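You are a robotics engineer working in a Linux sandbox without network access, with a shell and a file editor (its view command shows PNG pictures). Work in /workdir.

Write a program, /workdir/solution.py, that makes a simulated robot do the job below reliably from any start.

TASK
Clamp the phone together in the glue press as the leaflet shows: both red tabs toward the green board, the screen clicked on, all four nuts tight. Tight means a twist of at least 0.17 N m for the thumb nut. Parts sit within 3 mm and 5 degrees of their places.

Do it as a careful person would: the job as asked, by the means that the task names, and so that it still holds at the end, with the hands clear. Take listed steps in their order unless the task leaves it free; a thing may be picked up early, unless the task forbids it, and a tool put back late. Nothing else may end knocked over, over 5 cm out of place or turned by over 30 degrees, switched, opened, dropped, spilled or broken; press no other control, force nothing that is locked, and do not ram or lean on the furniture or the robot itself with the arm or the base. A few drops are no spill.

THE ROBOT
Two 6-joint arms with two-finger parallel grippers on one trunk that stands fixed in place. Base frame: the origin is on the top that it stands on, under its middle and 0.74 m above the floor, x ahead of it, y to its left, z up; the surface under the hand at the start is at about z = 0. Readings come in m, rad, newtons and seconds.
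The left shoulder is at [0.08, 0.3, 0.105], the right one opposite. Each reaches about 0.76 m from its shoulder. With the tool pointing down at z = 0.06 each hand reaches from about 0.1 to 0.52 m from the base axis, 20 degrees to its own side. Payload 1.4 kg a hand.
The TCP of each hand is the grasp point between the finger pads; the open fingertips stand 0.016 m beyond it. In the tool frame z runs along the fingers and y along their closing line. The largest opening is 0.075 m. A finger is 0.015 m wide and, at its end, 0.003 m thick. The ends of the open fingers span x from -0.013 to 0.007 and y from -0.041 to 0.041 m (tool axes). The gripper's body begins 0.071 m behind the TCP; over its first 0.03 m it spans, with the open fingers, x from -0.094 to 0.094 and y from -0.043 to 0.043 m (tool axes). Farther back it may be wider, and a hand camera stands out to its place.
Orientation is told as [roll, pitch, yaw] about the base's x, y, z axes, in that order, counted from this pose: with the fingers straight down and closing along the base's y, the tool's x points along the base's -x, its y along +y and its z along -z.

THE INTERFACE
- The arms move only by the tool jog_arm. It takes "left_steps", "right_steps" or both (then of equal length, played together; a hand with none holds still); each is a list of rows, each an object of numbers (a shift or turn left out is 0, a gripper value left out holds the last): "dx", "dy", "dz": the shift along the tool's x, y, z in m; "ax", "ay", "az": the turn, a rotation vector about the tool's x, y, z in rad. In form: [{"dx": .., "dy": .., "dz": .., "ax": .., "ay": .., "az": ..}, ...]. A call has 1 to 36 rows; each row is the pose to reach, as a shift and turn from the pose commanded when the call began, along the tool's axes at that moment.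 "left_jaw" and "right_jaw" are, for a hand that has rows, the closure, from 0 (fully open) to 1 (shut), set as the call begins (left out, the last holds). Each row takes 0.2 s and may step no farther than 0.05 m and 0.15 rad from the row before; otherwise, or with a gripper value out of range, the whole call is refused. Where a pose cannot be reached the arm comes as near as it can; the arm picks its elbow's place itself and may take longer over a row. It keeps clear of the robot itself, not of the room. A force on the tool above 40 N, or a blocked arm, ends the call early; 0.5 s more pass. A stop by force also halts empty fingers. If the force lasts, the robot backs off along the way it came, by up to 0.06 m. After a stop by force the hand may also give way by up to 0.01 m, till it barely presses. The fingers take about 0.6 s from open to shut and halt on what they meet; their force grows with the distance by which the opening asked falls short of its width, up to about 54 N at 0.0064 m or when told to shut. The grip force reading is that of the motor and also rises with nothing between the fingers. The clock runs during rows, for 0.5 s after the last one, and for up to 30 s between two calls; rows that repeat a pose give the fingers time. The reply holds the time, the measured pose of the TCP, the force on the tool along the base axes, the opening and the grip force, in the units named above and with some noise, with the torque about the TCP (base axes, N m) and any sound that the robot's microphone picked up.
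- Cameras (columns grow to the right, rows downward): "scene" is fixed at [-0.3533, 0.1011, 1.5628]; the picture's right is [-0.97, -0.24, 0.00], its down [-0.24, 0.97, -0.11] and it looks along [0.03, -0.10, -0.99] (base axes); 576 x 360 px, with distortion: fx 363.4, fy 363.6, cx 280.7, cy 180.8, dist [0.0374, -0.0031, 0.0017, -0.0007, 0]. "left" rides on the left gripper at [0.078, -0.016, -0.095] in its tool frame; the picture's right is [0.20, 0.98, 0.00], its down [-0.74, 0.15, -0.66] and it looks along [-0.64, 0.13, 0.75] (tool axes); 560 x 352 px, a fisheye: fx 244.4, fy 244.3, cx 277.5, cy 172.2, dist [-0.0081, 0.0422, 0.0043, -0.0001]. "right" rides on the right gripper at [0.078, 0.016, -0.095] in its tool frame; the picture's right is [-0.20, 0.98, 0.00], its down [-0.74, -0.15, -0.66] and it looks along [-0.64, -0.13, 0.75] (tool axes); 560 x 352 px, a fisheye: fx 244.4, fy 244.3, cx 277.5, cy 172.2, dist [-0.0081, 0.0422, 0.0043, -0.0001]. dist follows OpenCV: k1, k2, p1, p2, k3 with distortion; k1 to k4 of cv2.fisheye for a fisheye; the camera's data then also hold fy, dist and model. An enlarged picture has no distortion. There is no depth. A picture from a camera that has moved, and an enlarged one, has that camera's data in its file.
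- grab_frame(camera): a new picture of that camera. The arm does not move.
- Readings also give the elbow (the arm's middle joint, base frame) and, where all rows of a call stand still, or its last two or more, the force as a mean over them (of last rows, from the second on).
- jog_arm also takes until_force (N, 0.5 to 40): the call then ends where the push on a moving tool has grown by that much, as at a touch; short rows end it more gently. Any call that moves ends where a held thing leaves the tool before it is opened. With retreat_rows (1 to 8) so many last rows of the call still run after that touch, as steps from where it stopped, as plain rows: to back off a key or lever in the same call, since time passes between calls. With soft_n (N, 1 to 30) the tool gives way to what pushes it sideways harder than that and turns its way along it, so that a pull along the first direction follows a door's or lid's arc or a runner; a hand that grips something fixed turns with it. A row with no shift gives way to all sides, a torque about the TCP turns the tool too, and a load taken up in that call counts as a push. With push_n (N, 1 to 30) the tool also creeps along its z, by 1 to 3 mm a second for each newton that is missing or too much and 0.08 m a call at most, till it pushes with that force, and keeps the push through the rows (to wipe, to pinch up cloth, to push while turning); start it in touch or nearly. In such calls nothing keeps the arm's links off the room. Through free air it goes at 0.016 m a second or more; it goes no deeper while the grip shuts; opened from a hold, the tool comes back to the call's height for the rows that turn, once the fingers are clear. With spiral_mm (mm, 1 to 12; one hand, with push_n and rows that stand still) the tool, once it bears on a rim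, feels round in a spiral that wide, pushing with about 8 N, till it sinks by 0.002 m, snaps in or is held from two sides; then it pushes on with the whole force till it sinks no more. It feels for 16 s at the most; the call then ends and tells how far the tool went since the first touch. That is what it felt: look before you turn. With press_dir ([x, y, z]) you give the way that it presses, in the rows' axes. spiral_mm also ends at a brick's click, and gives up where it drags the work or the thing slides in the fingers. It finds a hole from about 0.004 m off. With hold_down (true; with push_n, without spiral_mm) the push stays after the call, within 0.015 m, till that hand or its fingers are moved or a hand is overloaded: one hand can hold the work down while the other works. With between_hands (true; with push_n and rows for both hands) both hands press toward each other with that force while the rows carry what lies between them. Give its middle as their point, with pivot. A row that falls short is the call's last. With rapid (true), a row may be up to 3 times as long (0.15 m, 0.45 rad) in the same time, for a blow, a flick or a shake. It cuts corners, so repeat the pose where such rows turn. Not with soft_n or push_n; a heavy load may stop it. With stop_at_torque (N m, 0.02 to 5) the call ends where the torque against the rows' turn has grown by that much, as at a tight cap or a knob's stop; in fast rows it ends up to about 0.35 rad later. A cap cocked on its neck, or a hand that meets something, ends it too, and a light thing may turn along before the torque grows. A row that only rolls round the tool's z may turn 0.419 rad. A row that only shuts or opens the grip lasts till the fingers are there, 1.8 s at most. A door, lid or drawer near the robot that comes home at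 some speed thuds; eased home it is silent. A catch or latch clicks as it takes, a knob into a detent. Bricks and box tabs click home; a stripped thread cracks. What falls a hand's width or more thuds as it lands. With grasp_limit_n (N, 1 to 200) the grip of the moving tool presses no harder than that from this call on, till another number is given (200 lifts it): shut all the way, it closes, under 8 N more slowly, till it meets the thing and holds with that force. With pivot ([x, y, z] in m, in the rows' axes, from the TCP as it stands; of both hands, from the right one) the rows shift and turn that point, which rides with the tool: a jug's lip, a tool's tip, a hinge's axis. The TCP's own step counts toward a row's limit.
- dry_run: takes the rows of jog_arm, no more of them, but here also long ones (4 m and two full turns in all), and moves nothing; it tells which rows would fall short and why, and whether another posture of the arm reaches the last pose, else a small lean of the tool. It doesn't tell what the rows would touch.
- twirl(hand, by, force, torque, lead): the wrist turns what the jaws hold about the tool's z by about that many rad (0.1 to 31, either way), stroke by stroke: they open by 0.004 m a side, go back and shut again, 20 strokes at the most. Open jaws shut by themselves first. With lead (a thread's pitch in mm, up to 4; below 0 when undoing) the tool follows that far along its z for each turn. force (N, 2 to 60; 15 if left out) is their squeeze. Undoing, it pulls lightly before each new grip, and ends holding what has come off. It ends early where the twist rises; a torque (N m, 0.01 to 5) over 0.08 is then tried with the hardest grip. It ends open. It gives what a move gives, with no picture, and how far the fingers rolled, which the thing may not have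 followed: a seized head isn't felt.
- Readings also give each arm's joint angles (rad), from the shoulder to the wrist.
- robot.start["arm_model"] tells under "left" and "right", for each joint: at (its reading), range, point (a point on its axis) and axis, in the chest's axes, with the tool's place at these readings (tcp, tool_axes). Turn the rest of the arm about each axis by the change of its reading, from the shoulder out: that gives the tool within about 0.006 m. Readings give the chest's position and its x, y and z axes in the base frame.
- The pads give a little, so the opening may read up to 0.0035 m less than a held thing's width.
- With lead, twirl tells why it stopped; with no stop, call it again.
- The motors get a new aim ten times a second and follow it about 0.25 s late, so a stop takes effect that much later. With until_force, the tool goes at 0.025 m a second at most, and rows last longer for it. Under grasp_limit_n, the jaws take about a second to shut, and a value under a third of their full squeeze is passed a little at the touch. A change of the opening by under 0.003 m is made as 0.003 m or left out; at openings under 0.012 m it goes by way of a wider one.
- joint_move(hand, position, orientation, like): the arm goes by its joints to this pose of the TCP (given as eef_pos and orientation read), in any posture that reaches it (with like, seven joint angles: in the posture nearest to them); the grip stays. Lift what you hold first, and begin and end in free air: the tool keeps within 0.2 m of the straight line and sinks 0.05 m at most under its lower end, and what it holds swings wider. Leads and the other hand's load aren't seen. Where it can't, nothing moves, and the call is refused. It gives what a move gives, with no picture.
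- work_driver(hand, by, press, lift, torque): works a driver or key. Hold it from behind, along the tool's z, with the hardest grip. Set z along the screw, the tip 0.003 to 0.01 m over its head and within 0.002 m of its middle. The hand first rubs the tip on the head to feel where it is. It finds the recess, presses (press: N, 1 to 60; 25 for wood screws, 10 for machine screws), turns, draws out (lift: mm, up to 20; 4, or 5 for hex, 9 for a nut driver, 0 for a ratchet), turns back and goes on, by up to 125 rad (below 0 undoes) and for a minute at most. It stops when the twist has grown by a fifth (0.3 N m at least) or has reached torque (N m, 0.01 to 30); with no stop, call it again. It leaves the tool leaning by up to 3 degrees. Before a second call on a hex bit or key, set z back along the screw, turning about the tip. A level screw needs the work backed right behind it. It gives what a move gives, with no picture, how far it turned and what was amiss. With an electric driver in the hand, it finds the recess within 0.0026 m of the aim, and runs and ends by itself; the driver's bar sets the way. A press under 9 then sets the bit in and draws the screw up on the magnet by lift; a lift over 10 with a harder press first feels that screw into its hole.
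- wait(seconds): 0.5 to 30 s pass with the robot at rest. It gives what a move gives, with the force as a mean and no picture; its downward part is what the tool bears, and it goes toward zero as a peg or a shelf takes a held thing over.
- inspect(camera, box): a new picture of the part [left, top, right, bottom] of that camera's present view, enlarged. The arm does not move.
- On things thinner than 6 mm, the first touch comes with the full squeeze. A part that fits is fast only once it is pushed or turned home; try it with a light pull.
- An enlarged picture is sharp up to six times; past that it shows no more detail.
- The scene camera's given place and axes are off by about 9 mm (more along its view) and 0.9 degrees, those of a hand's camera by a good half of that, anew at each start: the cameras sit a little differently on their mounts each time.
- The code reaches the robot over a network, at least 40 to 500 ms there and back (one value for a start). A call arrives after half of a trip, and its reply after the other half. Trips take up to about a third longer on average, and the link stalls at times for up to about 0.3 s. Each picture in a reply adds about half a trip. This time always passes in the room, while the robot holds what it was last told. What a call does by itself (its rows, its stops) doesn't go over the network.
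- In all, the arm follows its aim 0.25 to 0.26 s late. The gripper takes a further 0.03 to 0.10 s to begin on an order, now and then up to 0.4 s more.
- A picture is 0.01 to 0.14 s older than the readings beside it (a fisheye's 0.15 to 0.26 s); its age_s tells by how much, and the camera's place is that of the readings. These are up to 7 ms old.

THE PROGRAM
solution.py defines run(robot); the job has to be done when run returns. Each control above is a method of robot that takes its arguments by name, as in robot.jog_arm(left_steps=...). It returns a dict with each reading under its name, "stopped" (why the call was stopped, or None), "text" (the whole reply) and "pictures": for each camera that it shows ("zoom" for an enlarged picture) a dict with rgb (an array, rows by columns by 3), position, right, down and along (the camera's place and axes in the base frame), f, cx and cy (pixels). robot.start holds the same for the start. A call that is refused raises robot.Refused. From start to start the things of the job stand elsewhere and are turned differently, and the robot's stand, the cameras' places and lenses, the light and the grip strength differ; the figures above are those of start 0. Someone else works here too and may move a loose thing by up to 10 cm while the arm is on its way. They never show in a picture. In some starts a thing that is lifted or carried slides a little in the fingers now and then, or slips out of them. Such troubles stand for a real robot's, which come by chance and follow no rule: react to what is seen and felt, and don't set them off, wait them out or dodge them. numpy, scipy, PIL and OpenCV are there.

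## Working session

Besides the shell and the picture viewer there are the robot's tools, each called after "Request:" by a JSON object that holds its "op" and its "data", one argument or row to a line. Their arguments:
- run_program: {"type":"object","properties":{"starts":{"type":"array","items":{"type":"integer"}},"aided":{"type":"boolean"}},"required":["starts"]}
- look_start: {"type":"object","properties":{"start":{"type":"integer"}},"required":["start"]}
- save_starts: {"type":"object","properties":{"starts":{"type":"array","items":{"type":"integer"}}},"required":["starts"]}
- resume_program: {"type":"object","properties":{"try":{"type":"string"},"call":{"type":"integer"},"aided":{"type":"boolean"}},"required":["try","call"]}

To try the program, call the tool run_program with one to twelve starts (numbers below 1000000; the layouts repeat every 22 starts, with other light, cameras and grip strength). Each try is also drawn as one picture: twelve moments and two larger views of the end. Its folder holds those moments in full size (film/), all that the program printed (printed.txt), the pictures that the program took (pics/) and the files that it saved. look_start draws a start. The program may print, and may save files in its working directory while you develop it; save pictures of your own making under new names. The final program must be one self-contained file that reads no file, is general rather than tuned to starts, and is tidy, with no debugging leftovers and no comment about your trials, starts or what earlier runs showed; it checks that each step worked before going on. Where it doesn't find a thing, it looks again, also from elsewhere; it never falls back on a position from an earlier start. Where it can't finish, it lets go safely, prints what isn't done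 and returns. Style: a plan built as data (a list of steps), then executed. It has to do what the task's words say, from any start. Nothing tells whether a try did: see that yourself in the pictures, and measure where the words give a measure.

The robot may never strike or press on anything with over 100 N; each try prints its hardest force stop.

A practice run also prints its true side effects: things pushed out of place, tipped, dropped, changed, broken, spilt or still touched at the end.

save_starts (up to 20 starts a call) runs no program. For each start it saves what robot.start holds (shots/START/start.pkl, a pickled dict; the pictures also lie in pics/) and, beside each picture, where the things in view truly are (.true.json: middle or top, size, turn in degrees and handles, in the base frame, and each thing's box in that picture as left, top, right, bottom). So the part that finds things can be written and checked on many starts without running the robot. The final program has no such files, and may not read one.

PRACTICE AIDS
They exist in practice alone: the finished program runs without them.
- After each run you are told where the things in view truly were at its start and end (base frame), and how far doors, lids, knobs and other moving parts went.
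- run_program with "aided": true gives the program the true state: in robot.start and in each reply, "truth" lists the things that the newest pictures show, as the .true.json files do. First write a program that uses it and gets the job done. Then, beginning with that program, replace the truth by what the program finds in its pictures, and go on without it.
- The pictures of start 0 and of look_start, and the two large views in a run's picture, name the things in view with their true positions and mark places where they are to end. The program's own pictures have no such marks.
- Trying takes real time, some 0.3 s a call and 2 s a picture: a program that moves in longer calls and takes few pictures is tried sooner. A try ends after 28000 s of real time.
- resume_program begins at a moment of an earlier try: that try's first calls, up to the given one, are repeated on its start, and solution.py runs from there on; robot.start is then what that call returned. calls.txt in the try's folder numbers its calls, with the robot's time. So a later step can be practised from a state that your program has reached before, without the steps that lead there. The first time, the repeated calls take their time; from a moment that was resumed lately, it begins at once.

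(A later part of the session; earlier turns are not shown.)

```bash
cd /workdir && cat dev/p4_arm.py dev/p6_grasp.py
```

```text
# ---------------------------------------------------------------- one arm

JOINTS = [0, 1, 3, 4, 5, 6]
FRICTION = np.array([0.002, 0.0045, 0.003, 0.007, 0.01, 0.008])
SHAKE = np.array([0.008, 0.012, 0.012, 0.026, 0.03, 0.03])
# Joint offsets, joint gains, the arm's base and the camera's mount.
ERROR_SPREAD = np.r_[[0.03] * 6, [0.01] * 6, 0.03, 0.03, 0.001, 0.002, 0.002, 0.015, 0.006, 0.006, 0.009, [0.012] * 3]
SIGHTING_NOISE = np.diag(np.square([0.0005] * 3 + [0.003] * 3))
LEVER = np.array([1, 1, 1, 0.05, 0.05, 0.05])
WIDEST, TOUCH = 0.075, 14.0
ROW_KEYS = ("dx", "dy", "dz", "ax", "ay", "az")


class Arm:
    """An arm's kinematics, the errors of its readings, and its plain moves.

    Joint angles are always readings. chain gives the pose that is read with them; camera and tool
    give the true poses, as far as the errors are known.
    """

    def __init__(self, robot, hand, sounds):
        start, model = robot.start, robot.start["arm_model"][hand]
        chest = np.array(start["chest position"])
        self.robot, self.hand, self.side = robot, hand, 1 if hand == "left" else -1
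        self.points, self.axes = np.array(model["point"])[JOINTS] + chest, unit(np.array(model["axis"])[JOINTS])
        self.home = np.array(model["at"])[JOINTS]
        self.lowest, self.highest = (np.array(model["range"])[JOINTS] + [0.04, -0.04]).T
        self.lowest[2] = 0.6
        self.tcp = frame(model["tcp"] + chest, nearest_rotation(np.array(model["tool_axes"]).T))
        self.sounds, self.drag = sounds, [0.06]
        self.read(start)
        self.command = self.chain(self.joints)[0]
        self.mount = inverse(self.command) @ camera_pose(start["pictures"][hand])
        self.fingers = inverse(self.mount)
        self.balance = colour_balance(start["pictures"][hand])
        self.sightings, self.calibrated, self.parked = [], False, False
        self.load, self.grip = None, None
        self.spread = ERROR_SPREAD.copy()
        self.set_errors(np.zeros(len(ERROR_SPREAD)))

    # Kinematics

    def skeleton(self, joints):
        """The pose that is read at these joint angles, and the places and axes of the joints."""
        turned, shift, points, axes = np.eye(3), np.zeros(3), np.zeros((6, 3)), np.zeros((6, 3))
        for k, change in enumerate(joints - self.home):
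            points[k], axes[k] = turned @ self.points[k] + shift, turned @ self.axes[k]
            turned = turned @ rotation(self.axes[k] * change)
            shift = points[k] - turned @ self.points[k]
        return frame(shift, turned) @ self.tcp, points, axes

    def chain(self, joints):
        """The pose that is read at these joint angles, and its slope by each of them."""
        pose, points, axes = self.skeleton(joints)
        (a, b, c), (x, y, z) = axes.T, (pose[:3, 3] - points).T
        return pose, np.array([b * z - c * y, c * x - a * z, a * y - b * x, a, b, c])

    def set_errors(self, errors):
        self.errors = errors
        self.base, self.true_mount = nudged(np.eye(4), errors[12:18]), self.mount @ nudged(np.eye(4), errors[18:])

    def flange(self, joints):
        pose, slopes = self.chain(joints + self.errors[:6] + self.errors[6:12] * (joints - self.home))
        return self.base @ pose, slopes

    def camera(self, joints=None):
        return self.flange(self.joints if joints is None else joints)[0] @ self.true_mount

    def tool(self, joints=None):
        return self.camera(joints) @ self.fingers

    def rest(self, swing):
        """The joint angles of the arm drawn in, and swung outward by that angle."""
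        return np.array([swing * self.side * self.axes[0, 2], 0.1, 1.85, 1.45, np.pi / 2, 0])

    def spare(self, joints):
        """How far the joints are from the ends of their ranges."""
        return np.minimum(joints - self.lowest, self.highest - joints).min()

    def azimuth(self, point):
        return np.arctan2(*(point - self.points[0])[1::-1])

    def nearest(self, goal, seed=None):
        """The joint angles that bring the tool as near to the pose as their ranges allow."""
        if seed is None:
            azimuth = self.azimuth(goal[:3, 3] - 0.044 * goal[:3, 0])
            roll = wrapped(yaw_of(goal[:3, :3] @ DOWN) - azimuth)
            seed = np.array([azimuth * self.axes[0, 2], 0.5, 1.4, 1.2, np.pi / 2, roll * self.axes[5, 2]])
        joints, to_tool = np.clip(seed, self.lowest, self.highest), self.true_mount @ self.fingers
        for _ in range(16):
            flange, slopes = self.flange(joints)
            miss, slopes = gap(goal, flange @ to_tool) * LEVER, slopes * LEVER[:, None]
            for _ in range(3):
                step = np.linalg.solve(slopes.T @ slopes + 1e-6 * np.eye(6), slopes.T @ miss)
                held = (joints <= self.lowest) & (step < -1e-9) | (joints >= self.highest) & (step > 1e-9)
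                if not held.any():
                    break
                slopes[:, held] = 0
            joints = np.clip(joints + step / max(1, np.abs(step).max() / 0.4), self.lowest, self.highest)
            if np.abs(step).max() < 2e-4:
                break
        return joints

    def solve(self, goal, seed=None):
        """The joint angles for a true pose of the tool, or None where it is out of reach."""
        joints = self.nearest(goal, seed)
        return joints if norm(gap(goal, self.tool(joints)) * LEVER) < 0.15 * MM else None

    def learn(self, seen, information, press):
        """Refines the errors from a fit of the press, made with the camera where it is believed to be."""
        weight = np.linalg.inv(4 * np.linalg.inv(information + np.eye(6)) + SIGHTING_NOISE)
        self.sightings.append((self.joints, inverse(self.camera()) @ seen, weight))
        self.relearn(press)

    def relearn(self, press):
        for _ in range(3):
            normal, pull = np.diag(self.spread ** -2.0), -self.errors / self.spread ** 2
            for joints, relative, weight in self.sightings:
                flange, slopes = self.flange(joints)
                camera = flange @ self.true_mount
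                seen = camera @ relative
                slopes = moving_with(seen[:3, 3], flange) @ slopes
                slopes = np.hstack([slopes, slopes * (joints - self.home), moving_with(seen[:3, 3], self.base),
                                    moving_with(seen[:3, 3], camera) @ np.kron(np.eye(2), camera[:3, :3])])
                miss = gap(press, seen)
                weight = weight / max(1, miss @ weight @ miss / 20)
                normal, pull = normal + slopes.T @ weight @ slopes, pull + slopes.T @ weight @ miss
            self.set_errors(self.errors + np.linalg.solve(normal, pull))

    # Readings and pictures

    def read(self, reply):
        """Takes the joint angles from a reply, sharpened by its finer reading of the pose."""
        self.reply, self.opening = reply, reply[self.hand + "_gripper_width"]
        self.listen(reply)
        joints = np.array(reply[self.hand + "_joint angles"])[JOINTS]
        axes = Rotation.from_euler("xyz", reply[self.hand + "_orientation"]).as_matrix() @ DOWN
        pose, slopes = self.chain(joints)
        trust = np.array([8, 8, 8, 0.7, 0.7, 0.7])
        miss, slopes = gap(frame(reply[self.hand + "_eef_pos"], axes), pose) * trust, slopes * trust[:, None]
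        self.joints = joints + np.linalg.solve(slopes.T @ slopes + np.eye(6), slopes.T @ miss)

    def listen(self, reply):
        self.sounds += re.findall("snap|pop|crack", str(reply.get("heard")))
        return reply

    def twist(self):
        """The torque against a clockwise turn of the upright hand, with the wrist's own drag in it."""
        return self.reply[self.hand + "_ft_torque"][2]

    def holds(self):
        return -5 * MM < self.opening - self.load.kind.width < 4 * MM

    def look(self, points=None):
        """A picture from this hand: all that it sees, or enlarged around the points."""
        riders = [(hand_model(round(self.opening / MM)), self.fingers)]
        if points is None:
            picture = self.listen(self.robot.grab_frame(camera=self.hand))["pictures"][self.hand]
            return View(picture, self.camera(), self.balance, riders)
        whole = View(self.robot.start["pictures"][self.hand], self.camera())
        local = carry(inverse(whole.pose), points)
        plane = np.clip(local[:, :2] / np.maximum(local[:, 2:], 1e-3), -1.0, 1.0)
        middle, half = (plane.max(0) + plane.min(0)) / 2, max(0.3, np.ptp(plane, axis=0).max() / 2 * 1.06)
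        low, high = whole.pixels(middle + np.array([[-half, 0], [half, 0]]))
        row = np.clip((low[1] + high[1]) / 2, 8, whole.size[1] - 8)
        box = np.clip([low[0], row - 8, high[0], row + 8], 0, np.tile(whole.size, 2))
        reply = self.listen(self.robot.inspect(camera=self.hand, box=[int(round(edge)) for edge in box]))
        return View(reply["pictures"]["zoom"], self.camera(), self.balance, riders)

    def find_fingers(self, views):
        """Fits the open fingertips, which stand still in the pictures while the background changes."""
        tips = hand_model(round(self.opening / MM), tips_only=True)
        bright = np.percentile([view.image for view in views], 85, axis=0)
        camera = frame(self.true_mount[:3, 3], self.mount[:3, :3])
        still = View({**self.robot.start["pictures"][self.hand], "rgb": bright}, camera)
        spread = [8 * MM] * 3 + [0.006] * 3
        fits = [fit_pose([still], tips, frame(np.multiply(shift, 8 * MM)), spread, (), (12, 8, 5, 3, 2), np.eye(4))
                for shift in itertools.product((0, 1, -1), repeat=3)]
        best = max(fits, key=lambda fit: fit.count)
        if best.support < 0.6:
            raise Trouble(f"the {self.hand} camera does not show its fingers")
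        self.fingers = inverse(camera) @ best.pose
        sharp = self.look(carry(self.tool(), tips.corners))
        sharp.pose, sharp.riders = camera, ()
        self.fingers = inverse(camera) @ fit_pose([still, sharp], tips, best.pose, spread, (), (5, 3, 2), np.eye(4)).pose
        self.mount = frame(inverse(self.fingers)[:3, 3], self.mount[:3, :3])
        self.spread[18:21], self.errors[18:21] = MM, 0

    def body(self, joints=None):
        """The hand and what it holds, as (model, pose) pairs."""
        tool = self.tool(joints)
        held = [(self.load.kind.model, tool @ self.grip)] if self.load else []
        return [(hand_model(round(self.opening / MM)), tool)] + held

    # Moves

    def play(self, path, **options):
        """Commands each of these joint angles for a row. Returns whether no stop ended that."""
        poses = [self.chain(joints)[0] for joints in path]
        rows = []
        for before, pose in zip([self.command] + poses, poses):
            step = gap(pose, before)
            count = int(max(norm(step[:3]) / 0.047, norm(step[3:]) / 0.145) / (3 if "rapid" in options else 1)) + 1
            rows += [nudged(before, step * (k + 1) / count) for k in range(count)]
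        for first in range(0, len(rows), 36):
            steps = [gap(inverse(self.command) @ pose, np.eye(4)) for pose in rows[first:first + 36]]
            options[self.hand + "_steps"] = [dict(zip(ROW_KEYS, map(float, step))) for step in steps]
            self.read(self.robot.jog_arm(**options))
            self.command = rows[first:first + 36][-1]
            stopped = self.reply["stopped"]
            if stopped:
                say('  STOP', self.reply[self.hand + '_contact_force'], self.reply[self.hand + '_ft_torque'], self.opening)
                self.relax()
            if self.load and not self.holds():
                raise Trouble(f"the {self.load.kind.name} is not in the fingers")
            if stopped:
                return False
        return True

    def relax(self):
        """Commands the pose in which the arm stands. That ends any push, and makes the command known again."""
        self.command = self.chain(self.joints)[0]
        with contextlib.suppress(self.robot.Refused):
            self.read(self.robot.joint_move(hand=self.hand, position=self.reply[self.hand + "_eef_pos"],
                                            orientation=self.reply[self.hand + "_orientation"],
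                                            like=self.reply[self.hand + "_joint angles"]))

    def push(self, force, rows, **options):
        """Presses straight down with that force. Returns the tool's pose under that load."""
        down = self.tool()[:3, :3].T @ (0, 0, -1)
        self.read(self.robot.jog_arm(**{self.hand + "_steps": [{"dz": 0.0}] * rows}, push_n=force,
                                     press_dir=[float(part) for part in down], **options))
        pressed = self.tool()
        say('  push', force, options, self.reply[self.hand + '_contact_force'])
        self.relax()
        return pressed

    def jaw(self, opening, **options):
        return {self.hand + "_jaw": float(np.clip(1 - opening / WIDEST, 0, 1)), **options}

    def lead(self, goal, start=None):
        """The command that brings each joint from start to the goal in spite of its friction."""
        return goal + FRICTION * np.clip((goal - (self.joints if start is None else start)) / 0.002, -1, 1)

    def glide(self, goal, stride=3 * MM, **options):
        """Goes slowly and straight to these joint angles. Returns the tool's remaining gap to them."""
        count = int(norm(gap(self.tool(goal), self.tool()) * LEVER) / stride) + 1
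        end = self.lead(goal)
        self.play([end + (self.joints - goal) * (count - k - 1) / count for k in range(count)] + [end] * 2, **options)
        return gap(self.tool(goal), self.tool())

    def reach(self, goal, stride=3 * MM, tolerance=2 * MM):
        """Glides until it touches something. The joints' friction can feel like that, so it goes on while it gains."""
        miss = gap(self.tool(goal), self.tool())
        for _ in range(3):
            before, miss = norm(miss[:3]), self.glide(goal, stride, until_force=TOUCH)
            if norm(miss[:3]) < tolerance or norm(miss[:3]) > before - MM:
                break
        return miss

    def rise(self, height):
        self.glide(self.nearest(raised(self.tool(), height), self.joints), 5 * MM)

    def shift_jaws(self, opening, **options):
        """Opens or shuts the fingers while the arm holds its command."""
        self.read(self.robot.jog_arm(**{self.hand + "_steps": [{"dz": 0.0}] * 2}, **self.jaw(opening, **options)))

    def settle(self, goal, shake=SHAKE, tolerance=0.6 * MM, tries=3):
        """Comes to rest at these joint angles, with a dying shake that frees the joints' friction."""
        swings = [goal + shake * size * (-1) ** k for k, size in enumerate(np.linspace(1, 0.28, 6))]
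        for _ in range(tries):
            if not self.play([joints for joints in swings for _ in range(2)] + [goal] * 3):
                raise Trouble("the hand met something")
            miss = gap(self.chain(goal)[0], self.chain(self.joints)[0])
            size = norm(miss * LEVER)
            self.command = nudged(self.command, -miss * 0.3)
            if size < tolerance:
                return


# ---------------------------------------------------------------- choosing a grasp

RELEASE = 6 * MM
NEAR, SNUG = 6 * MM, 1.2 * MM


@functools.lru_cache(maxsize=None)
def holds(kind):
    """Ways to hold a kind of thing, cheapest first: (cost, the tool's pose in the thing's frame, the grip).

    The grip is the thing's pose in the tool's frame once the fingers have squared it up.
    """
    spins = np.arange(16) * np.pi / 8 if kind.round_grip else (0, np.pi)
    slides = (0,) if kind.round_grip else (0, 0.006, -0.006, 0.013, -0.013)
    rolls = (0, 0.14, -0.14) if kind.width < 0.025 else (0,)
    found = []
    for spin, slide, pitch, roll in itertools.product(spins, slides, np.radians([0, 9, -9, 18, -18, 28, -28, 38, -38]), rolls):
        def tool(lean):
            axes = rotation((0, 0, spin)) @ rotation((lean, 0, 0)) @ rotation((0, pitch, 0)) @ DOWN
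            height = kind.tips + 5 * MM * abs(np.sin(pitch)) + (kind.width / 2 + NEAR) * abs(np.sin(lean))
            return frame((slide, 0, height) - TIP * MM * axes[:, 2], axes)

        if clearance(hand_model(round(kind.width / MM) + 10), tool(roll), kind.model, np.eye(4)) > SNUG:
            found.append((2.5 * abs(pitch) + 50 * abs(slide) + 9 * abs(roll), tool(roll), inverse(tool(0))))
    return sorted(found, key=lambda hold: hold[0])


class Stance:
    """How one arm comes down to a pose of its tool: at what cost, and which loose things hinder it."""

    def __init__(self, cost, hindrances, opening):
        self.cost, self.hindrances, self.opening = cost, hindrances, opening


class Grasp:
    """One way to take a thing and bring it to a goal."""

    def __init__(self, arm, thing, hold, grip, goal, take, put, cost):
        self.arm, self.thing, self.hold, self.grip, self.goal = arm, thing, hold, grip, goal
        self.opening, self.hindrances = take.opening, take.hindrances + put.hindrances
        self.cost = cost + take.cost + put.cost


class Planner:
    """Finds grasps that are within reach and keep the hand clear of everything else."""

    def __init__(self, bench):
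        self.bench, self.failures, self.known = bench, [], {}

    def stance(self, arm, tool, thing, openings):
        """The best Stance for this pose of the tool with one of these openings, or None."""
        key = arm, thing, (tool.round(4) + 0.0).tobytes(), *openings
            self.known[key] = self.find_stance(arm, tool, thing, openings)

    def find_stance(self, arm, tool, thing, openings, rise=0.035):
        bench = self.bench
        joints = arm.solve(tool) if norm(tool[:2, 3] - arm.points[0, :2]) < 0.62 else None
        above = None if joints is None else arm.solve(raised(tool, rise), joints)
        if above is None:
            return None
        spare = min(arm.spare(joints), arm.spare(above))
        room = min(bench.room(arm, q) for q in (joints, above, bench.aloft(arm, above)))
        if spare < 0.03 or room < 5 * MM:
            return None
        others = [other for other in (bench.press, *bench.things)
                  if other is not thing and norm(other.pose[:3, 3] - tool[:3, 3]) < other.kind.model.radius + 0.16]
        options = []
        for order, opening in enumerate(openings):
            hand = hand_model(round(opening / MM))
            gaps = [min(other.clearance(hand, raised(tool, lift)) for lift in (2.5 * MM, 0.012)) for other in others]
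            close = [other for other, size in zip(others, gaps) if size < SNUG]
            if all(other in bench.loose() for other in close):
                cost = (0.4 * order + 10 * len(close) + 300 * max(0, NEAR - min(gaps, default=1)) + 4 * self.clutter(tool, opening)
                        + 8 * max(0, 0.15 - spare) + 60 * max(0, 0.025 - room))
                options.append(Stance(cost, close, opening))
        return min(options, key=lambda option: option.cost, default=None)

    def clutter(self, tool, opening):
        """The share of the ground under low fingertips that has not been seen bare."""
        if carry(tool, (0, 0, TIP * MM))[2] > 0.009:
            return 0.0
        tips = carry(tool, [(0, side * (opening / 2 + 2 * MM), TIP * MM) for side in (1, -1)])
        under = [norm(self.bench.cells[:, :2] - tip[:2]) < 6 * MM for tip in tips]
        return max(1 - self.bench.bare[cells].mean() if cells.any() else 0 for cells in under)

    def taking(self, arm, thing, pose, hold):
        openings = [min(WIDEST, thing.kind.width + spare) for spare in (0.014, 0.007)]
        return self.stance(arm, pose @ hold, thing, openings)

    def putting(self, arm, thing, goal, grip):
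        return self.stance(arm, goal @ inverse(grip), thing, [thing.kind.width + RELEASE])

    def handicap(self, arm, thing, hold):
        """What it costs to change arms, and to repeat a grasp that has failed."""
        repeats = sum(kind is thing.kind and hand is arm and norm(gap(thing.pose @ hold, tool) * LEVER) < 0.01
                      for kind, hand, tool in self.failures)
        return 0.4 * arm.parked + 1.5 * repeats

    def direct(self, thing, goals, suits=lambda arm, goal, grip: True):
        """The cheapest Grasp that brings the thing to one of the goals, or None."""
        best = None
        for (cost, hold, grip), arm in itertools.product(holds(thing.kind), self.bench.arms):
            cost += self.handicap(arm, thing, hold)
            if best and cost >= best.cost or not any(suits(arm, goal, grip) for goal in goals):
                continue
            take = self.taking(arm, thing, thing.pose, hold)
            for goal in goals if take and not (best and cost + take.cost >= best.cost) else ():
                put = suits(arm, goal, grip) and self.putting(arm, thing, goal, grip)
                if put and (best is None or cost + take.cost + put.cost < best.cost):
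                    best = Grasp(arm, thing, hold, grip, goal, take, put, cost)
                if put and put.cost < 0.01:
                    break
        return best

    def free_spots(self, thing):
        """Level poses for the thing on bare table, clear of all else, the nearest to the press first."""
        bench, model = self.bench, thing.kind.model
        covered = bench.cells[~bench.bare]
        covered = covered[model.distance(carry(inverse(thing.pose), covered + (0, 0, thing.pose[2, 3] + MM))) > 0.004]
        middle = (bench.press.pose[:3, 3] + (0.26, 0, 0)) / 2
        for point in sorted(table_grid(0.03), key=lambda point: norm(point - middle)):
            nearby = covered[norm(covered - point) < model.radius + 0.015]
            for yaw in np.arange(8 if thing.kind.symmetry else 1) * np.pi / 4 if point[0] > 0.08 else ():
                pose = flat(*point, yaw)
                inside = model.distance(carry(inverse(pose), nearby + (0, 0, MM))) < 0.01 if len(nearby) else []
                if np.sum(inside) < 4 and all(clearance(model, pose, *other) > 0.014 for other in bench.scene(thing)):
                    yield pose

    def relay(self, thing, goals=(), suits=lambda arm, goal, grip: True):
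        """A Grasp that sets the thing down on a free spot, from where it can be brought to one of the goals."""
        best, count = None, 0
        for spot in itertools.islice(self.free_spots(thing), 120):
            first = self.direct(thing, self.turns(thing.kind, spot))
            start, thing.pose = thing.pose, spot
            second = first and goals and self.direct(thing, goals, suits)
            thing.pose = start
            if first and (second or not goals):
                cost, count = first.cost + (second.cost if goals else 0), count + 1
                if best is None or cost < best[0]:
                    best = cost, first
                if cost < 2 + 0.5 * count:
                    break

    def resting_place(self, arm):
        """A free spot on which the arm can set down what it holds."""
        self.known = {}
        for spot in itertools.islice(self.free_spots(arm.load), 200):
            for pose in self.turns(arm.load.kind, spot):
                put = self.putting(arm, arm.load, pose, arm.grip)
                if put and put.cost < 3:
                    return pose
        raise Trouble(f"there is no room to set the {arm.load.kind.name} down")

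    @staticmethod
    def turns(kind, pose):
        """The poses in which the thing would sit the same."""
        count = kind.symmetry or 16
        return [pose @ flat(yaw=2 * np.pi * k / count) for k in range(count)]
```

```bash
cd /workdir && cat dev/p5_bench.py; cat tmp/t22.py
```

```text
# ---------------------------------------------------------------- the bench: what lies where

CRUISE, CELL = 0.082, 0.003
TRUNK = Model([prism(circle(60, -30, sides=12), 0, 600, "black"), prism(circle(110, -30, sides=12), 0, 30, "black"),
               *(prism(circle(90, 60, y, sides=12), 0, 130, "black") for y in (300, -300)),
               *(prism(rectangle(72, 200, 60, y), 0, 20, "black") for y in (300, -300))], 8.0)
MAST = np.array([[-0.03, 0, 0], [-0.03, 0, 0.6]])
# Balls around the gripper's body, its camera and its fingers, that the robot keeps off itself.
HAND_BALLS = np.array([[-44, -30, -80, 60], [-44, 30, -80, 60], [78, 0, -95, 26], [0, -25, 0, 30], [0, 25, 0, 30]]) * MM
WALL = Model([prism(rectangle(3000, 200, y=200), 0, 900, "grey", "none")])


class Thing:
    """A part and its pose, with the merit of the picture that gave it. Once in its place, it is done."""

    def __init__(self, kind, pose, merit=0.0):
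        self.kind, self.pose, self.merit, self.done = kind, pose, merit, False
        self.trusted = False

    def clearance(self, model, pose):
        return clearance(model, pose, self.kind.model, self.pose)

    def covers(self, point, margin):
        """Whether the point lies over or under its patch of colour."""
        point, patch = carry(inverse(self.pose), point)[:2], self.kind.patch[:, :2]
        return np.all((point > patch.min(0) - margin) & (point < patch.max(0) + margin))

    def rivals(self, other):
        """Whether the two claim the same patch of colour, or the same room."""
        for first, second in ((self, other), (other, self)):
            if first.kind.colours[0] == second.kind.colours[0] and first.covers(carry(second.pose, second.kind.spot), 0.006):
                return True
        return self.kind is other.kind and self.clearance(other.kind.model, other.pose) < -3 * MM


class Bench:
    """Both arms, and what is known about the things on the table."""

    def __init__(self, robot):
        self.robot, self.sounds = robot, []
        self.arms = [Arm(robot, hand, self.sounds) for hand in HANDS]
        self.press, self.leaflet, self.things, self.missing = None, None, [], []
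        self.cells = table_grid(CELL)
        self.bare, self.watched = np.zeros(len(self.cells), bool), np.zeros(len(self.cells), bool)

    def scene(self, *left_out):
        """All that is known to be on the table or in a hand, as (model, pose) pairs."""
        for arm in self.arms:
            if arm.load:
                arm.load.pose = arm.tool() @ arm.grip
        return [(thing.kind.model, thing.pose) for thing in (self.press, self.leaflet, *self.things)
                if thing not in left_out]

    def loose(self, kind=None):
        held = [arm.load for arm in self.arms]
        return [thing for thing in self.things if not thing.done and thing not in held and kind in (None, thing.kind)]

    # Getting about

    def room(self, arm, joints):
        """How far the arm and its load keep from the tall things and from the robot itself."""
        other = self.other(arm)
        tall = [(TRUNK, np.eye(4)), (LEAFLET.model, self.leaflet.pose), (WALL, self.leaflet.pose)]
        tall += other.body()[:1] if other.parked else []
        tool, points, _ = arm.skeleton(joints)
        balls = np.vstack([points[3:], carry(tool, HAND_BALLS[:, :3])])
        radii = np.r_[[0.075] * 3, HAND_BALLS[:, 3]]
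        gaps = [off_line(balls, *MAST) - radii - 0.043, off_line(np.linspace(points[2], points[3], 8), *MAST) - 0.075]
        for foot, shoulder, elbow in (points[:3], other.skeleton(other.joints if other.parked else other.rest(0.5))[1][:3]):
            gaps += [off_line(balls, foot * [1, 1, 0], foot) - radii - 0.058, off_line(balls, shoulder, elbow) - radii - 0.05]
        return min(np.min(gaps), *(clearance(*part, *thing) for part in arm.body(joints) for thing in tall))

    def other(self, arm):
        return self.arms[arm is self.arms[0]]

    def aloft(self, arm, joints, height=CRUISE):
        """The joint angles that lift the hand straight up until all of it is at that height."""
        for _ in range(3):
            lack = height - min(carry(pose, model.corners)[:, 2].min() for model, pose in arm.body(joints))
            if lack < MM:
                break
            joints = arm.nearest(raised(arm.tool(joints), lack), joints)
        return joints

    def route(self, arm, goal):
        """Joint angles that lead up, across and down to the goal, clear of the tall things."""
        first, last = self.aloft(arm, arm.joints), self.aloft(arm, goal)
        wanted = min(0.02, self.room(arm, first) - 2 * MM, self.room(arm, last) - 2 * MM)

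        def moved(joints, radius):
            tool = arm.tool(joints)
            outward = np.r_[tool[:2, 3] - arm.points[0, :2], 0]
            return arm.nearest(frame(unit(outward) * radius - outward) @ tool, joints)

        best = None
        for vias in ([], *([moved(first, radius), moved(last, radius)] for radius in (0.32, 0.24, 0.19))):
            corners = [first, *vias, last]
            across = [self.aloft(arm, joints) for a, b in zip(corners, corners[1:]) for joints in between(arm, a, b)]
            room = min(self.room(arm, joints) for joints in across)
            if best is None or room > best[0]:
                best = room, across
            if room >= wanted:
                break
        if norm(gap(arm.tool(goal), arm.tool()) * [1, 1, 0, 0.05, 0.05, 0.05]) < 0.008:
            return between(arm, arm.joints, goal, 0.02)
        return straight(arm, arm.joints, first) + best[1] + straight(arm, last, goal)

    def travel(self, arm, goal, **options):
        """Takes the hand to these joint angles, with the other arm out of the way."""
        self.park(self.other(arm))
        self.drive(arm, goal, **options)

    def drive(self, arm, goal, **options):
        arm.parked = False
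        if options and self.aloft(arm, arm.joints) is not arm.joints:
            self.drive(arm, self.aloft(arm, arm.joints, CRUISE + 4 * MM))
        for _ in range(2):
            path = [arm.joints] + self.route(arm, goal)
            arrived = arm.play([arm.lead(b, a) for a, b in zip(path, path[1:])] + [arm.lead(goal, path[-2])] * 3, **options)
            if arrived and norm(gap(arm.tool(goal), arm.tool()) * LEVER) < 0.012:
                return
            arm.relax()
        raise Trouble(f"the {arm.hand} arm did not get through")

    def park(self, arm):
        """Draws the arm in and swings it outward as far as there is room."""
        if not arm.parked:
            poses = [arm.rest(swing) for swing in np.linspace(-0.4, 1, 8)]
            free = list(itertools.takewhile(lambda joints: self.room(arm, joints) > 0.025, poses))
            self.drive(arm, (free or poses[:1])[-1], **arm.jaw(WIDEST))
            arm.parked = True

    def viewpoints(self, arm, point, distances=(0.24,), margin=0.03):
        """Joint angles from which the hand's camera sees the point, clear of the fingers."""
        camera = inverse(arm.fingers)
        sight = camera[:3, :3] @ [0, -np.sin(0.3), np.cos(0.3)]
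        for distance, turn, lean, roll in itertools.product(distances, (0, 0.7, -0.7, 1.4, -1.4), (0.1, 0.35, 0.6),
                                                            (0, 0.3, -0.3)):
            axes = (rotation((0, 0, arm.azimuth(point))) @ rotation((roll, -lean, 0)) @ rotation((0, 0, turn)) @ DOWN)
            pose = frame(point - axes @ (camera[:3, 3] + distance * sight), axes)
            joints = arm.solve(pose) if (axes @ sight)[2] < -0.6 else None
            if joints is not None and self.aloft(arm, joints) is joints and self.room(arm, joints) > margin:
                yield joints

    # Getting to know the press and the arms

    def find_press(self):
        """Finds the press in the scene camera. Till the leaflet is measured, the hands shun the space behind it."""
        picture = self.robot.start["pictures"]["scene"]
        camera, balance = camera_pose(picture), colour_balance(picture)
        whole = View(picture, camera, balance)
        fits = detect(whole, PRESS, (), 0)
        for y in (0.0, 0.2, -0.2):
            if not fits:
                pixels = whole.project(np.array([[x, y + side, 0] for x in (0.05, 0.5) for side in (0.2, -0.2)]))
                box = np.clip(np.r_[pixels.min(0), pixels.max(0)], 0, np.tile(whole.size, 2))
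                picture = self.robot.inspect(camera="scene", box=[int(edge) for edge in box])["pictures"]["zoom"]
                fits = detect(View(picture, camera, balance), PRESS, (), 0)
        if not fits:
            raise Trouble("the press is not to be seen")
        pose, yaw = fits[0].pose, yaw_of(fits[0].pose)
        self.press = Thing(PRESS, flat(*pose[:2, 3], 0, yaw if np.sin(yaw) < 0 else yaw + np.pi))
        self.leaflet = Thing(LEAFLET, self.press.pose @ flat(y=0.34))

    def sight_press(self, arm, views):
        """Fits the press in a hand's pictures from one place, and learns from it. Returns its pose as they show it."""
        spread, scene = [2 * MM] * 3 + [0.012] * 3, self.scene(self.press)
        fit = max((fit_pose(views, PRESS.model, self.press.pose, spread, scene, (reach, reach // 2, 5, 3, 2))
                   for reach in (8, 22)), key=lambda fit: fit.weight)
        say('  press', round(fit.support, 2), fit.count, mm(gap(fit.pose, self.press.pose)), 'f', round(views[0].f))
        if fit.support < 0.6 or fit.count < 60:
            return None
        relative = inverse(views[0].pose) @ fit.pose
        arm.learn(fit.pose, fit.information, self.press.pose)
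        for view in views:
            view.pose = arm.camera()
        return arm.camera() @ relative

    def calibrate(self, arm):
        """Looks at the press from several sides, to learn the arm's errors and where its fingers are."""
        views, visited = [], []
        for _ in range(10):
            choices = list(self.viewpoints(arm, self.press.pose[:3, 3], (0.22, 0.28), 0.04 if arm.sightings else 0.07))
            if not visited:
                goal = min(choices, key=lambda joints: norm(joints - arm.joints))
            else:
                goal = max(choices, key=lambda joints: norm((np.array(visited) - joints) * [1, 2, 2, 2, 2, 0.6]).min()
                           - 0.1 * np.abs(joints - arm.joints).max())
            self.travel(arm, goal)
            visited.append(goal)
            view = arm.look()
            views.append((arm.joints, view))
            fit = len(arm.sightings) > 1 and refit(view, PRESS, self.press.pose, self.scene(self.press), 5 * MM, 0.03)
            for rough in () if fit else detect(view, PRESS, (), 0)[:1]:
                fit = refit(view, PRESS, rough.pose, (), 0.01, 0.05) or rough
            if fit:
                say('  press', round(fit.support, 2), fit.count, mm(gap(fit.pose, self.press.pose)))
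                turned = abs(wrapped(yaw_of(fit.pose) - yaw_of(self.press.pose))) > np.pi / 2
                arm.learn(fit.pose @ flat(yaw=np.pi * turned), fit.information, self.press.pose)
            if len(arm.sightings) >= 7:
                break
        else:
            raise Trouble(f"the {arm.hand} camera does not find the press")
        first = not any(other.calibrated for other in self.arms)
        arm.find_fingers([view for _, view in views])
        arm.relearn(self.press.pose)
        if first:
            self.anchor(arm)
        for joints, view in views:
            view.pose, view.riders = arm.camera(joints), [(hand_model(round(arm.opening / MM)), arm.fingers)]
        if first:
            self.find_leaflet([view for _, view in views])
        arm.calibrated = True
        say(arm.hand, 'errors', arm.errors.round(3), 'fingers', mm(gap(arm.true_mount @ arm.fingers, np.eye(4))), 'res', np.std([mm(gap(self.press.pose, arm.camera(q) @ r)) for q, r, w in arm.sightings], 0).round(2))
        self.notice(*(view for _, view in views))

    def anchor(self, arm):
        """Moves the press, and what was placed by it, to where this arm has found it."""
        shift = inverse(flat(*arm.base[:2, 3], 0, yaw_of(arm.base)))
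        for thing in (self.press, self.leaflet):
            thing.pose = shift @ thing.pose
        arm.relearn(self.press.pose)

    def find_leaflet(self, views):
        spread = [0.04, 0.04, 0.002, 0.003, 0.003, 0.06]
        fits = [fit_pose(views, LEAFLET.model, self.leaflet.pose @ flat(x, y), spread, (), (24, 14, 8, 4, 2))
                for x in (-0.08, -0.04, 0, 0.04, 0.08) for y in (-0.05, -0.025, 0, 0.025)]
        best = max(fits, key=lambda fit: fit.count)
        say('leaflet', best.count, round(best.support, 2), mm(gap(inverse(self.press.pose) @ best.pose, np.eye(4))))
        if best.support > 0.45:
            self.leaflet.pose = best.pose

    # Finding the parts

    def notice(self, *views):
        """Brings the loose things, and the map of bare table, up to date with these whole pictures."""
        loose = self.loose()
        settled = [thing for thing in self.things if thing not in loose]
        claims, sure = [], list(settled)
        for thing in loose:
            plain = [view for view in views if plainly_shows(view, thing.kind, thing.pose, self.scene(thing))]
            fits = filter(None, [refit(view, thing.kind, thing.pose, self.scene(thing), 4 * MM, 0.05) for view in plain])
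            best = max(fits, key=lambda fit: fit.merit, default=None)
            if best and (best.merit > 0.5 * thing.merit or not alike(thing.kind, best.pose, thing.pose, 0.008, 0.15)):
                thing.pose, thing.merit = best.pose, best.merit
            if best or not plain:
                claims.append(thing)
            if best and best.support > 0.85 and best.merit > 25:
                thing.trusted = True
                sure.append(thing)
        for view in views:
            for kind in STOCK:
                if sum(thing.kind is kind for thing in sure) < STOCK[kind]:
                    fits = detect(view, kind, self.scene(*loose), skip=functools.partial(self.explained, sure, kind))
                    claims += [Thing(kind, fit.pose, fit.merit) for fit in fits]
        self.things = settled
        for claim in sorted(claims, key=lambda thing: -thing.merit * (1.3 if thing in loose else 1)):
            if (sum(thing.kind is claim.kind for thing in self.things) < STOCK[claim.kind]
                    and (claim in loose or claim.merit > 8) and not any(map(claim.rivals, self.things))):
                self.things.append(claim)
        for thing in loose:
            if thing not in self.things:
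                self.miss(thing)
        for thing in self.loose():
            if thing not in loose:
                self.missing = without([lost for lost in self.missing if lost.kind is thing.kind][:1], self.missing)
        for view in views:
            self.map_table(view)
        say('things', *('\n     %-14s %s merit %.0f%s' % (t.kind.name, mm(gap(t.pose, np.eye(4))).round(), t.merit, '' if t in loose else ' NEW') for t in self.loose() if t not in loose), 'GONE', [t.kind.name for t in loose if t not in self.things])

    def miss(self, thing):
        """Notes that a thing is no longer where it was."""
        self.things = without([thing], self.things)
        if thing.trusted:
            self.missing.append(thing)
            self.watched[norm(self.cells - thing.pose[:3, 3]) < 0.2] = False

    def explained(self, sure, kind, point):
        """Whether the kind's colour at this point belongs to the leaflet's print or to one of the sure things."""
        x, y, _ = carry(inverse(self.leaflet.pose), point)
        return (y > LEAFLET.model.low[1] + 0.005 and (abs(x) < 0.25 or y > 0.05)
                or any(thing.kind.colours[0] == kind.colours[0] and thing.covers(point, 0.012) for thing in sure))

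    def map_table(self, view):
        pixels = view.project(self.cells)
        index = np.flatnonzero(view.shows(pixels) & (unit(view.pose[:3, 3] - self.cells)[:, 2] > 0.6))
        for part in np.array_split(index, len(index) // 20000 + 1) if len(index) else ():
            bare = sample(view.shade("table"), pixels[None, part])[0] > 0.5
            self.bare[part[bare]] = self.watched[part[bare]] = True

    def search(self, origin, found, looks):
        """Looks over the table until found() is true: at the least watched places, and near the origin, first."""
        spots = [np.array([x, y, 0]) for x in (0.03, 0.17, 0.31, 0.45) for y in np.linspace(-0.45, 0.45, 7)]
        spots = [origin * [1, 1, 0]] + [spot for spot in spots if TRUNK.distance(spot[None] + 0.01)[0] > 0.02]
        near = [norm(self.cells - spot) < 0.1 for spot in spots]
        for _ in range(looks):
            if found():
                return
            lack = np.array([1 - self.watched[cells].sum() / max(cells.sum(), 1) for cells in near])
            if lack.max() < 0.1:
                self.watched[:] = False
            best = np.argmax(lack - 0.8 * norm(spots - spots[0]) - (lack < 0.1))
            self.watched |= near[best]
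            self.look_at(spots[best])

    def find(self, kind):
        """Looks for what has gone missing, and for a loose thing of this kind if none is known."""
        for thing in list(self.missing):
            self.search(thing.pose[:3, 3], lambda: thing not in self.missing, 4)
        self.missing = []
        self.search(self.press.pose[:3, 3], lambda: self.loose(kind), 14)
        if not self.loose(kind):
            raise Trouble(f"no {kind.name} is to be seen")

    def look_at(self, point):
        """Takes a whole picture of the table around the point, from as straight above as may be."""
        for arm in sorted(self.arms, key=lambda arm: norm(point - arm.points[0]) + 0.1 * arm.parked):
            choices = list(self.viewpoints(arm, point))
            if choices:
                self.travel(arm, min(choices, key=lambda joints: norm(arm.camera(joints)[:2, 3] - point[:2])
                                     + 0.03 * norm(joints - arm.joints) + 0.04 * random.random()), **arm.jaw(WIDEST))
                return self.notice(arm.look())


def without(some, things):
    return [thing for thing in things if thing not in some]


def between(arm, start, end, stride=0.04):
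    """Joint angles on the direct way from start to end, a row apart; without the start."""
    step = gap(arm.tool(end), arm.tool(start))
    turn = max(np.abs(end - start).max(), norm(step[3:]))
    count = int(max(norm(step[:3]) / stride, abs(end - start)[0] / 0.11, turn / 0.13)) + 1
    return [start + (end - start) * (k + 1) / count for k in range(count)]


def straight(arm, start, end):
    """Joint angles that keep the tool on the straight line from start to end; without the start."""
    if start is end:
        return []
    origin, step, path = arm.tool(start), gap(arm.tool(end), arm.tool(start)), between(arm, start, end, 0.02)
    return [arm.nearest(nudged(origin, step * (k + 1) / len(path)), joints) for k, joints in enumerate(path)]
import sys; sys.path.insert(0,'/workdir/dev'); from lab import *; import lab
def world(s):
    class R: start=pickle.load(open('/workdir/shots/%d/start.pkl'%s,'rb')); Refused=ValueError
    w=Worker(R); b=w.bench; b.find_press(); b.press.pose[2,3]=0; tr=truth(s)
    b.things=[Thing(k,T,50) for k,T,t in true_poses(tr)]; b.bare[:]=True
    for (name,c),t in tr.items():
        p=carry(inverse(flat(*c[:2],0,np.radians(t['yaw']))),b.cells); b.bare&=~((np.abs(p[:,0])<t['size'][0]/2)&(np.abs(p[:,1])<t['size'][1]/2))
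    b.bare&=TRUNK.distance(b.cells+MM)>0
    for arm in b.arms: arm.joints=arm.rest(1.); arm.parked=True
    return w
if __name__=='__main__':
  lab.say=lambda *a:None
  for s in map(int,sys.argv[1:]):
    try: w=world(s)
    except Exception as e: print(s,e); continue
    b=w.bench; b.find=lambda kind:None; out=[]; t0=time.time()
    seats=[st[2] for st in make_plan() if st[1] in (Worker.fit_part,) or st[1] is Worker.run_down and st[3]==NUT_FREE]
    for seat in seats:
        if not b.loose(seat.kind): out.append('none'); seat.thing=Thing(seat.kind,b.press.pose@seat.pose); continue
        o=''
        for k in range(4):
            try: grasp,direct=w.choose(seat)
            except Trouble as e: o+='!!FAIL'; seat.thing=Thing(seat.kind,b.press.pose@seat.pose); break
            o+='%s%s%.1f'%(grasp.arm.hand[0].upper(),'' if direct else '~'+grasp.thing.kind.name[-3:],grasp.cost); grasp.thing.pose=grasp.goal
            for a in b.arms: a.parked=a is not grasp.arm
            if direct: grasp.thing.done=True; seat.thing=grasp.thing; break
        if seat.kind is NUT: o+=str([len(w.sweep(a,(b.press.pose@seat.pose)[:3,3])) for a in b.arms]).replace(' ','')
        out.append(o)
    print(s,(b.press.pose[:2,3]*1e3).round(),' '.join(out),'%.0fs'%(time.time()-t0),flush=True)
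```

```bash
cd /workdir && sed -n 1,290p dev/p7_work.py
```

```text
# ---------------------------------------------------------------- taking and putting

PITCH, TURN_STEP, AROUND_NUT = 1.0 * MM, 0.135, 0.038
# The twist that the nuts are given, in N m. Each nut loses some of it as the others are turned.
TIGHT = 0.31


class Seat:
    """A part's place in the press (mm, degrees).

    It first meets its guides at gate above that place, and is let go at drop above it. A seat
    that is on another part follows that part.
    """

    def __init__(self, kind, x, y, z, yaw, gate, drop=0.0, slack=2.2, on=None):
        self.kind, self.pose = kind, flat(x * MM, y * MM, z * MM, np.radians(yaw))
        self.gate, self.drop, self.slack, self.on = gate * MM, drop * MM, slack * MM, on
        self.thing = None


class Worker:
    """Carries out the steps of the plan."""

    def __init__(self, robot):
        self.robot, self.bench = robot, Bench(robot)
        self.planner = Planner(self.bench)

    def get_ready(self):
        bench = self.bench
        if bench.press is None:
            bench.find_press()
        for arm in sorted(bench.arms, key=lambda arm: arm.side * bench.press.pose[1, 3]):
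            if not arm.calibrated:
                bench.calibrate(arm)

    def recover(self):
        """After a trouble: sets down what is held, or notes where it was lost, and lifts the empty hands."""
        bench = self.bench
        for arm in bench.arms:
            if arm.parked or bench.press is None:
                continue
            arm.relax()
            if arm.load and arm.holds():
                self.set_aside(arm, self.planner.resting_place(arm))
            elif arm.load:
                thing, arm.load = arm.load, None
                thing.pose = arm.tool() @ arm.grip
                bench.miss(thing)
            elif arm.opening > 2 * MM:
                arm.shift_jaws(arm.opening + RELEASE)
            bench.drive(arm, bench.aloft(arm, arm.joints), **arm.jaw(WIDEST))
            if arm.calibrated:
                bench.notice(arm.look())

    def withdraw(self):
        for arm in self.bench.arms:
            self.bench.park(arm)

    def place_of(self, seat):
        """The seat's pose in the frame of the press."""
        if seat.on is None:
            return seat.pose
        below = inverse(self.bench.press.pose) @ seat.on.thing.pose
        return flat(*below[:2, 3], 0, yaw_of(below)) @ seat.pose

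    def choose(self, seat):
        """The next grasp that serves the seat, and whether it leads straight there."""
        bench, planner = self.bench, self.planner
        bench.find(seat.kind)
        planner.known = {}
        goal = raised(bench.press.pose @ self.place_of(seat), seat.drop)
        goals, suits = planner.turns(seat.kind, goal), self.can_turn(goal) if seat.kind is NUT else lambda *_: True
        grasps = [grasp for thing in bench.loose(seat.kind) for grasp in [planner.direct(thing, goals, suits)] if grasp]
        grasp = min(grasps, key=lambda grasp: grasp.cost + 10 * len(self.lying_on(grasp.thing)), default=None)
        direct = grasp is not None
        for thing in bench.loose(seat.kind):
            grasp = grasp or planner.relay(thing, goals, suits)
        for _ in range(3):
            if grasp is None:
                break
            hindrances = self.lying_on(grasp.thing) + grasp.hindrances
            if direct:
                hindrances += [thing for thing in bench.loose() if thing is not grasp.thing
                               and min(thing.clearance(seat.kind.model, raised(goal, lift)) for lift in (0, 0.01)) < 3 * MM]
            if not hindrances:
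                return grasp, direct
            grasp, direct = planner.relay(hindrances[0]), False
        raise Trouble(f"there is no way to take the {seat.kind.name}")

    def lying_on(self, thing):
        """The loose things that would be lifted along with it."""
        model, top = thing.kind.model, carry(thing.pose, thing.kind.model.middle)[2]
        return [other for other in self.bench.loose() if carry(other.pose, other.kind.model.middle)[2] > top
                and other is not thing and min(other.clearance(model, raised(thing.pose, lift * MM)) for lift in (2, 4, 7)) < -0.5 * MM]

    def fetch(self, seat):
        """Ends with a thing for the seat in one hand, and returns the grasp. Clears the way as needed."""
        bench = self.bench
        grasp, direct = self.choose(seat)
        for _ in range(10):
            arm = grasp.arm
            say('plan', arm.hand, grasp.thing.kind.name, 'direct' if direct else 'relay to %s' % mm(gap(grasp.goal, np.eye(4))), 'cost %.2f' % grasp.cost, 'hold', mm(gap(grasp.hold, frame(axes=DOWN))), 'open', grasp.opening)
            above = bench.aloft(arm, arm.solve(grasp.thing.pose @ grasp.hold))
            bench.travel(arm, above, **arm.jaw(WIDEST))
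            view = arm.look()
            bench.notice(view)
            grasp, direct = self.choose(seat)
            if grasp.arm is arm and plainly_shows(view, grasp.thing.kind, grasp.thing.pose, bench.scene(grasp.thing)):
                self.take(grasp)
                if direct:
                    return grasp
                self.set_aside(arm, grasp.goal)
                grasp, direct = self.choose(seat)
        raise Trouble(f"the {seat.kind.name} could not be fetched")

    def take(self, grasp):
        """Looks closely at the thing from just above, comes down on it, and grips it."""
        bench, arm, thing, kind = self.bench, grasp.arm, grasp.thing, grasp.thing.kind
        self.planner.failures.append((kind, arm, thing.pose @ grasp.hold))
        lift = kind.model.high[2] - kind.tips + 0.009

        def aim(height):
            return arm.nearest(thing.pose @ raised(grasp.hold, height), arm.joints)

        bench.travel(arm, arm.nearest(thing.pose @ raised(grasp.hold, lift)), **arm.jaw(grasp.opening))
        view = arm.look(carry(thing.pose, kind.model.corners * 1.1 + np.sign(kind.model.corners) * 3 * MM))
        fit = fit_resting(view, kind, thing.pose, bench.scene(thing))
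        if fit is None:
            thing.merit = 0.0
            raise Trouble(f"the {kind.name} is not where it was")
        say('  close', round(fit.support, 2), fit.count, mm(gap(fit.pose, thing.pose)), 'at', mm(gap(fit.pose, np.eye(4))), 'f', round(view.f))
        thing.pose, thing.trusted = fit.pose, True
        arm.glide(aim(lift - 4 * MM))
        miss = arm.reach(aim(0), 4 * MM)
        say('  down', mm(miss), arm.reply[arm.hand + '_contact_force'])
        if miss[2] < -3 * MM or norm(miss[:2]) > 5 * MM:
            raise Trouble(f"the fingers did not get down beside the {kind.name}")
        arm.shift_jaws(0, grasp_limit_n=kind.squeeze)
        arm.load, arm.grip = thing, squared(inverse(arm.tool()) @ thing.pose, grasp.grip)
        say('  grip', arm.opening, arm.reply[arm.hand + '_finger_force'], mm(gap(arm.grip, grasp.grip)))
        if not arm.holds():
            arm.load = None
            raise Trouble(f"the fingers have missed the {kind.name}")
        arm.rise(0.012)
        self.planner.failures.pop()

    def sight_load(self, arm, view):
        """Fits the held thing in a picture from its hand."""
        thing, tool = arm.load, arm.tool()
        turn, fits = np.kron(np.eye(2), tool[:3, :3]), []
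        for size in (1, 4, 10):
            spread = np.array([1.2 * MM * size, 0.5 * MM, 1.2 * MM * size, 0.012, 0.03 * size, 0.012])
            fits.append(fit_closely([view], thing.kind.model, tool @ arm.grip, turn @ np.diag(spread ** 2) @ turn.T,
                                    self.bench.scene(thing), 3 * MM * size ** 0.7))
        fit = max(fits, key=lambda fit: fit.weight - 4 * fits.index(fit))
        say('  load', fits.index(fit), round(fit.support, 2), fit.count, mm(gap(inverse(tool) @ fit.pose, arm.grip)))
        if fit.support < 0.6 or fit.count < 25:
            raise Trouble(f"the {thing.kind.name} does not sit in the fingers as it should")
        arm.grip = inverse(tool) @ fit.pose

    def let_go(self, arm):
        thing, arm.load = arm.load, None
        thing.pose = arm.tool() @ arm.grip
        arm.shift_jaws(thing.kind.width + RELEASE)
        arm.rise(thing.kind.model.high[2] - thing.kind.tips + 0.006)
        return thing

    def set_aside(self, arm, spot):
        tool = spot @ inverse(arm.grip)
        self.bench.travel(arm, arm.nearest(raised(tool, 0.012)))
        arm.reach(arm.nearest(raised(tool, max(0.5 * MM, MM - arm.load.kind.tips)), arm.joints))
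        self.let_go(arm).pose = spot

    def survey_press(self, arm, around):
        """An enlarged picture around these points, and the pose in which this hand now sees the press."""
        whole, view = arm.look(), arm.look(around)
        press = self.bench.sight_press(arm, [view, whole])
        if press is None:
            raise Trouble("the press does not show where it should")
        return view, press

    def insert(self, grasp, seat):
        """Brings the held thing over its seat, lines it up by sight, and lowers it in. Returns where the seat is."""
        bench, arm = self.bench, grasp.arm
        place = inverse(bench.press.pose) @ raised(grasp.goal, -seat.drop)
        hover, press = seat.gate + 0.008, bench.press.pose

        def aim(height):
            goal = press @ raised(place, height)
            return arm.nearest(goal @ inverse(arm.grip), None if height == hover else arm.joints)

        def height_now():
            return (inverse(press @ place) @ arm.tool() @ arm.grip)[2, 3]

        for _ in range(5):
            bench.travel(arm, aim(hover))
            view, press = self.survey_press(arm, np.vstack([carry(arm.tool() @ arm.grip, seat.kind.model.corners),
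                                                            carry(press, press_marks(place))]))
            self.sight_load(arm, view)
            say('  off', mm(gap(arm.tool(aim(hover)), arm.tool())))
            if arm.solve(press @ place @ inverse(arm.grip), arm.joints) is None:
                break
            if norm(gap(arm.tool(aim(hover)), arm.tool()) * LEVER) > 5 * MM:
                continue
            arm.settle(aim(seat.gate + 4 * MM))
            say('  settled', mm(gap(arm.tool() @ arm.grip, press @ raised(place, seat.gate + 4 * MM))))
            for height in sorted({max(seat.gate - 4 * MM, seat.drop), seat.drop}, reverse=True):
                arm.reach(aim(height), 2 * MM, seat.slack)
                say('  lowered', round(height / MM, 1), mm(gap(arm.tool() @ arm.grip, press @ raised(place, height))), arm.reply[arm.hand + '_contact_force'])
                if height_now() > height + seat.slack:
                    arm.push(6, 2, spiral_mm=4)
                    say('  spiral', mm(gap(arm.tool() @ arm.grip, press @ place)))
                    break
            if arm.holds() and height_now() < seat.drop + seat.slack:
                return press @ place
        raise Trouble(f"the {seat.kind.name} does not go into its place")

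    def offset(self, seat, thing):
        """The nearest pose that the seat allows the thing, and the thing's gap from it."""
        place = min(self.planner.turns(seat.kind, self.bench.press.pose @ self.place_of(seat)),
                    key=lambda pose: norm(gap(pose, thing.pose)))
        return place, gap(thing.pose, place)

    def seated(self, seat, thing, view, press, tolerance=2.2 * MM):
        """Whether the view, which shows the press in that pose, shows the thing in its seat."""
        shift = press @ inverse(self.bench.press.pose)
        fit = fit_resting(view, seat.kind, shift @ self.offset(seat, thing)[0], self.bench.scene(thing), 2 * MM)
        if fit is None:
            thing.merit = 0.0
            return False
        thing.pose = inverse(shift) @ fit.pose
        miss = self.offset(seat, thing)[1]
        say('  seat', seat.kind.name, round(fit.support, 2), fit.count, mm(miss))
        return norm(miss[:2]) < tolerance and abs(miss[2]) < 2 * MM and norm(miss[3:]) < 0.05

    def overviews(self, arm, point):
        """Yields enlarged pictures of the press, and its pose in them: from above the hand, then from elsewhere."""
        bench = self.bench
        places = [bench.aloft(arm, arm.joints)] if norm(arm.tool()[:2, 3] - point[:2]) < 0.05 else []
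        for joints in itertools.chain(places, itertools.islice(bench.viewpoints(arm, point, (0.2,)), 0, 7, 6)):
            bench.travel(arm, joints, **arm.jaw(WIDEST))
            with contextlib.suppress(Trouble):
                yield self.survey_press(arm, carry(bench.press.pose, PRESS.model.corners * [0.9, 0.9, 1]))

    def confirm(self, arm, seat, thing):
        """Looks whether the thing sits in its seat. If so, it is done."""
        if any(self.seated(seat, thing, *overview) for overview in self.overviews(arm, thing.pose[:3, 3])):
            thing.done, seat.thing = True, thing
        return thing.done

    def nearer_arm(self):
        return min(self.bench.arms, key=lambda arm: norm(self.bench.press.pose[:3, 3] - arm.points[0]) + 0.15 * arm.parked)

    def fallen_in(self, seat):
        """A loose thing that already lies in the seat, if there is one."""
        self.bench.find(seat.kind)
        return next((thing for thing in self.bench.loose(seat.kind)
                     if norm(self.offset(seat, thing)[1] * [1, 1, 0.5, 0.05, 0.05, 0.05]) < 4 * MM), None)

    def fit_part(self, seat):
        thing = self.fallen_in(seat)
        if not (thing and self.confirm(self.nearer_arm(), seat, thing)):
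            grasp = self.fetch(seat)
            self.insert(grasp, seat)
            if not self.confirm(grasp.arm, seat, self.let_go(grasp.arm)):
                raise Trouble(f"the {seat.kind.name} does not sit in its place")

    # The screen's clips

    def click(self, seat):
        """Presses on the middle of the screen with shut fingers until its clips snap."""
        if seat.thing is None:
            self.fit_part(seat)
        bench, screen, self.planner.known = self.bench, seat.thing, {}
        tools = [levelled(screen.pose) @ frame((0, 0, SCREEN.model.high[2] + TIP * MM), rotation((0, 0, yaw)) @ DOWN)
                 for yaw in np.arange(8) * np.pi / 4]
        options = [(stance.cost + 0.4 * arm.parked + 0.1 * norm(gap(tool, arm.tool())), arm, tool)
                   for arm in bench.arms for tool in tools for stance in [self.planner.stance(arm, tool, screen, [0.0])] if stance]
        if not options:
            raise Trouble("the screen is out of reach")
        _, arm, tool = min(options, key=lambda option: option[0])
        bench.travel(arm, arm.nearest(raised(tool, 0.012)), **arm.jaw(0, grasp_limit_n=20))
        arm.reach(arm.nearest(raised(tool, MM), arm.joints))
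        for force in (12, 22, 26, 30):
            if not self.clicked():
                arm.push(force, 14)
        arm.rise(0.015)
        if not self.clicked():
            screen.done, seat.thing = False, None
            raise Trouble("the screen has not clicked on")
```

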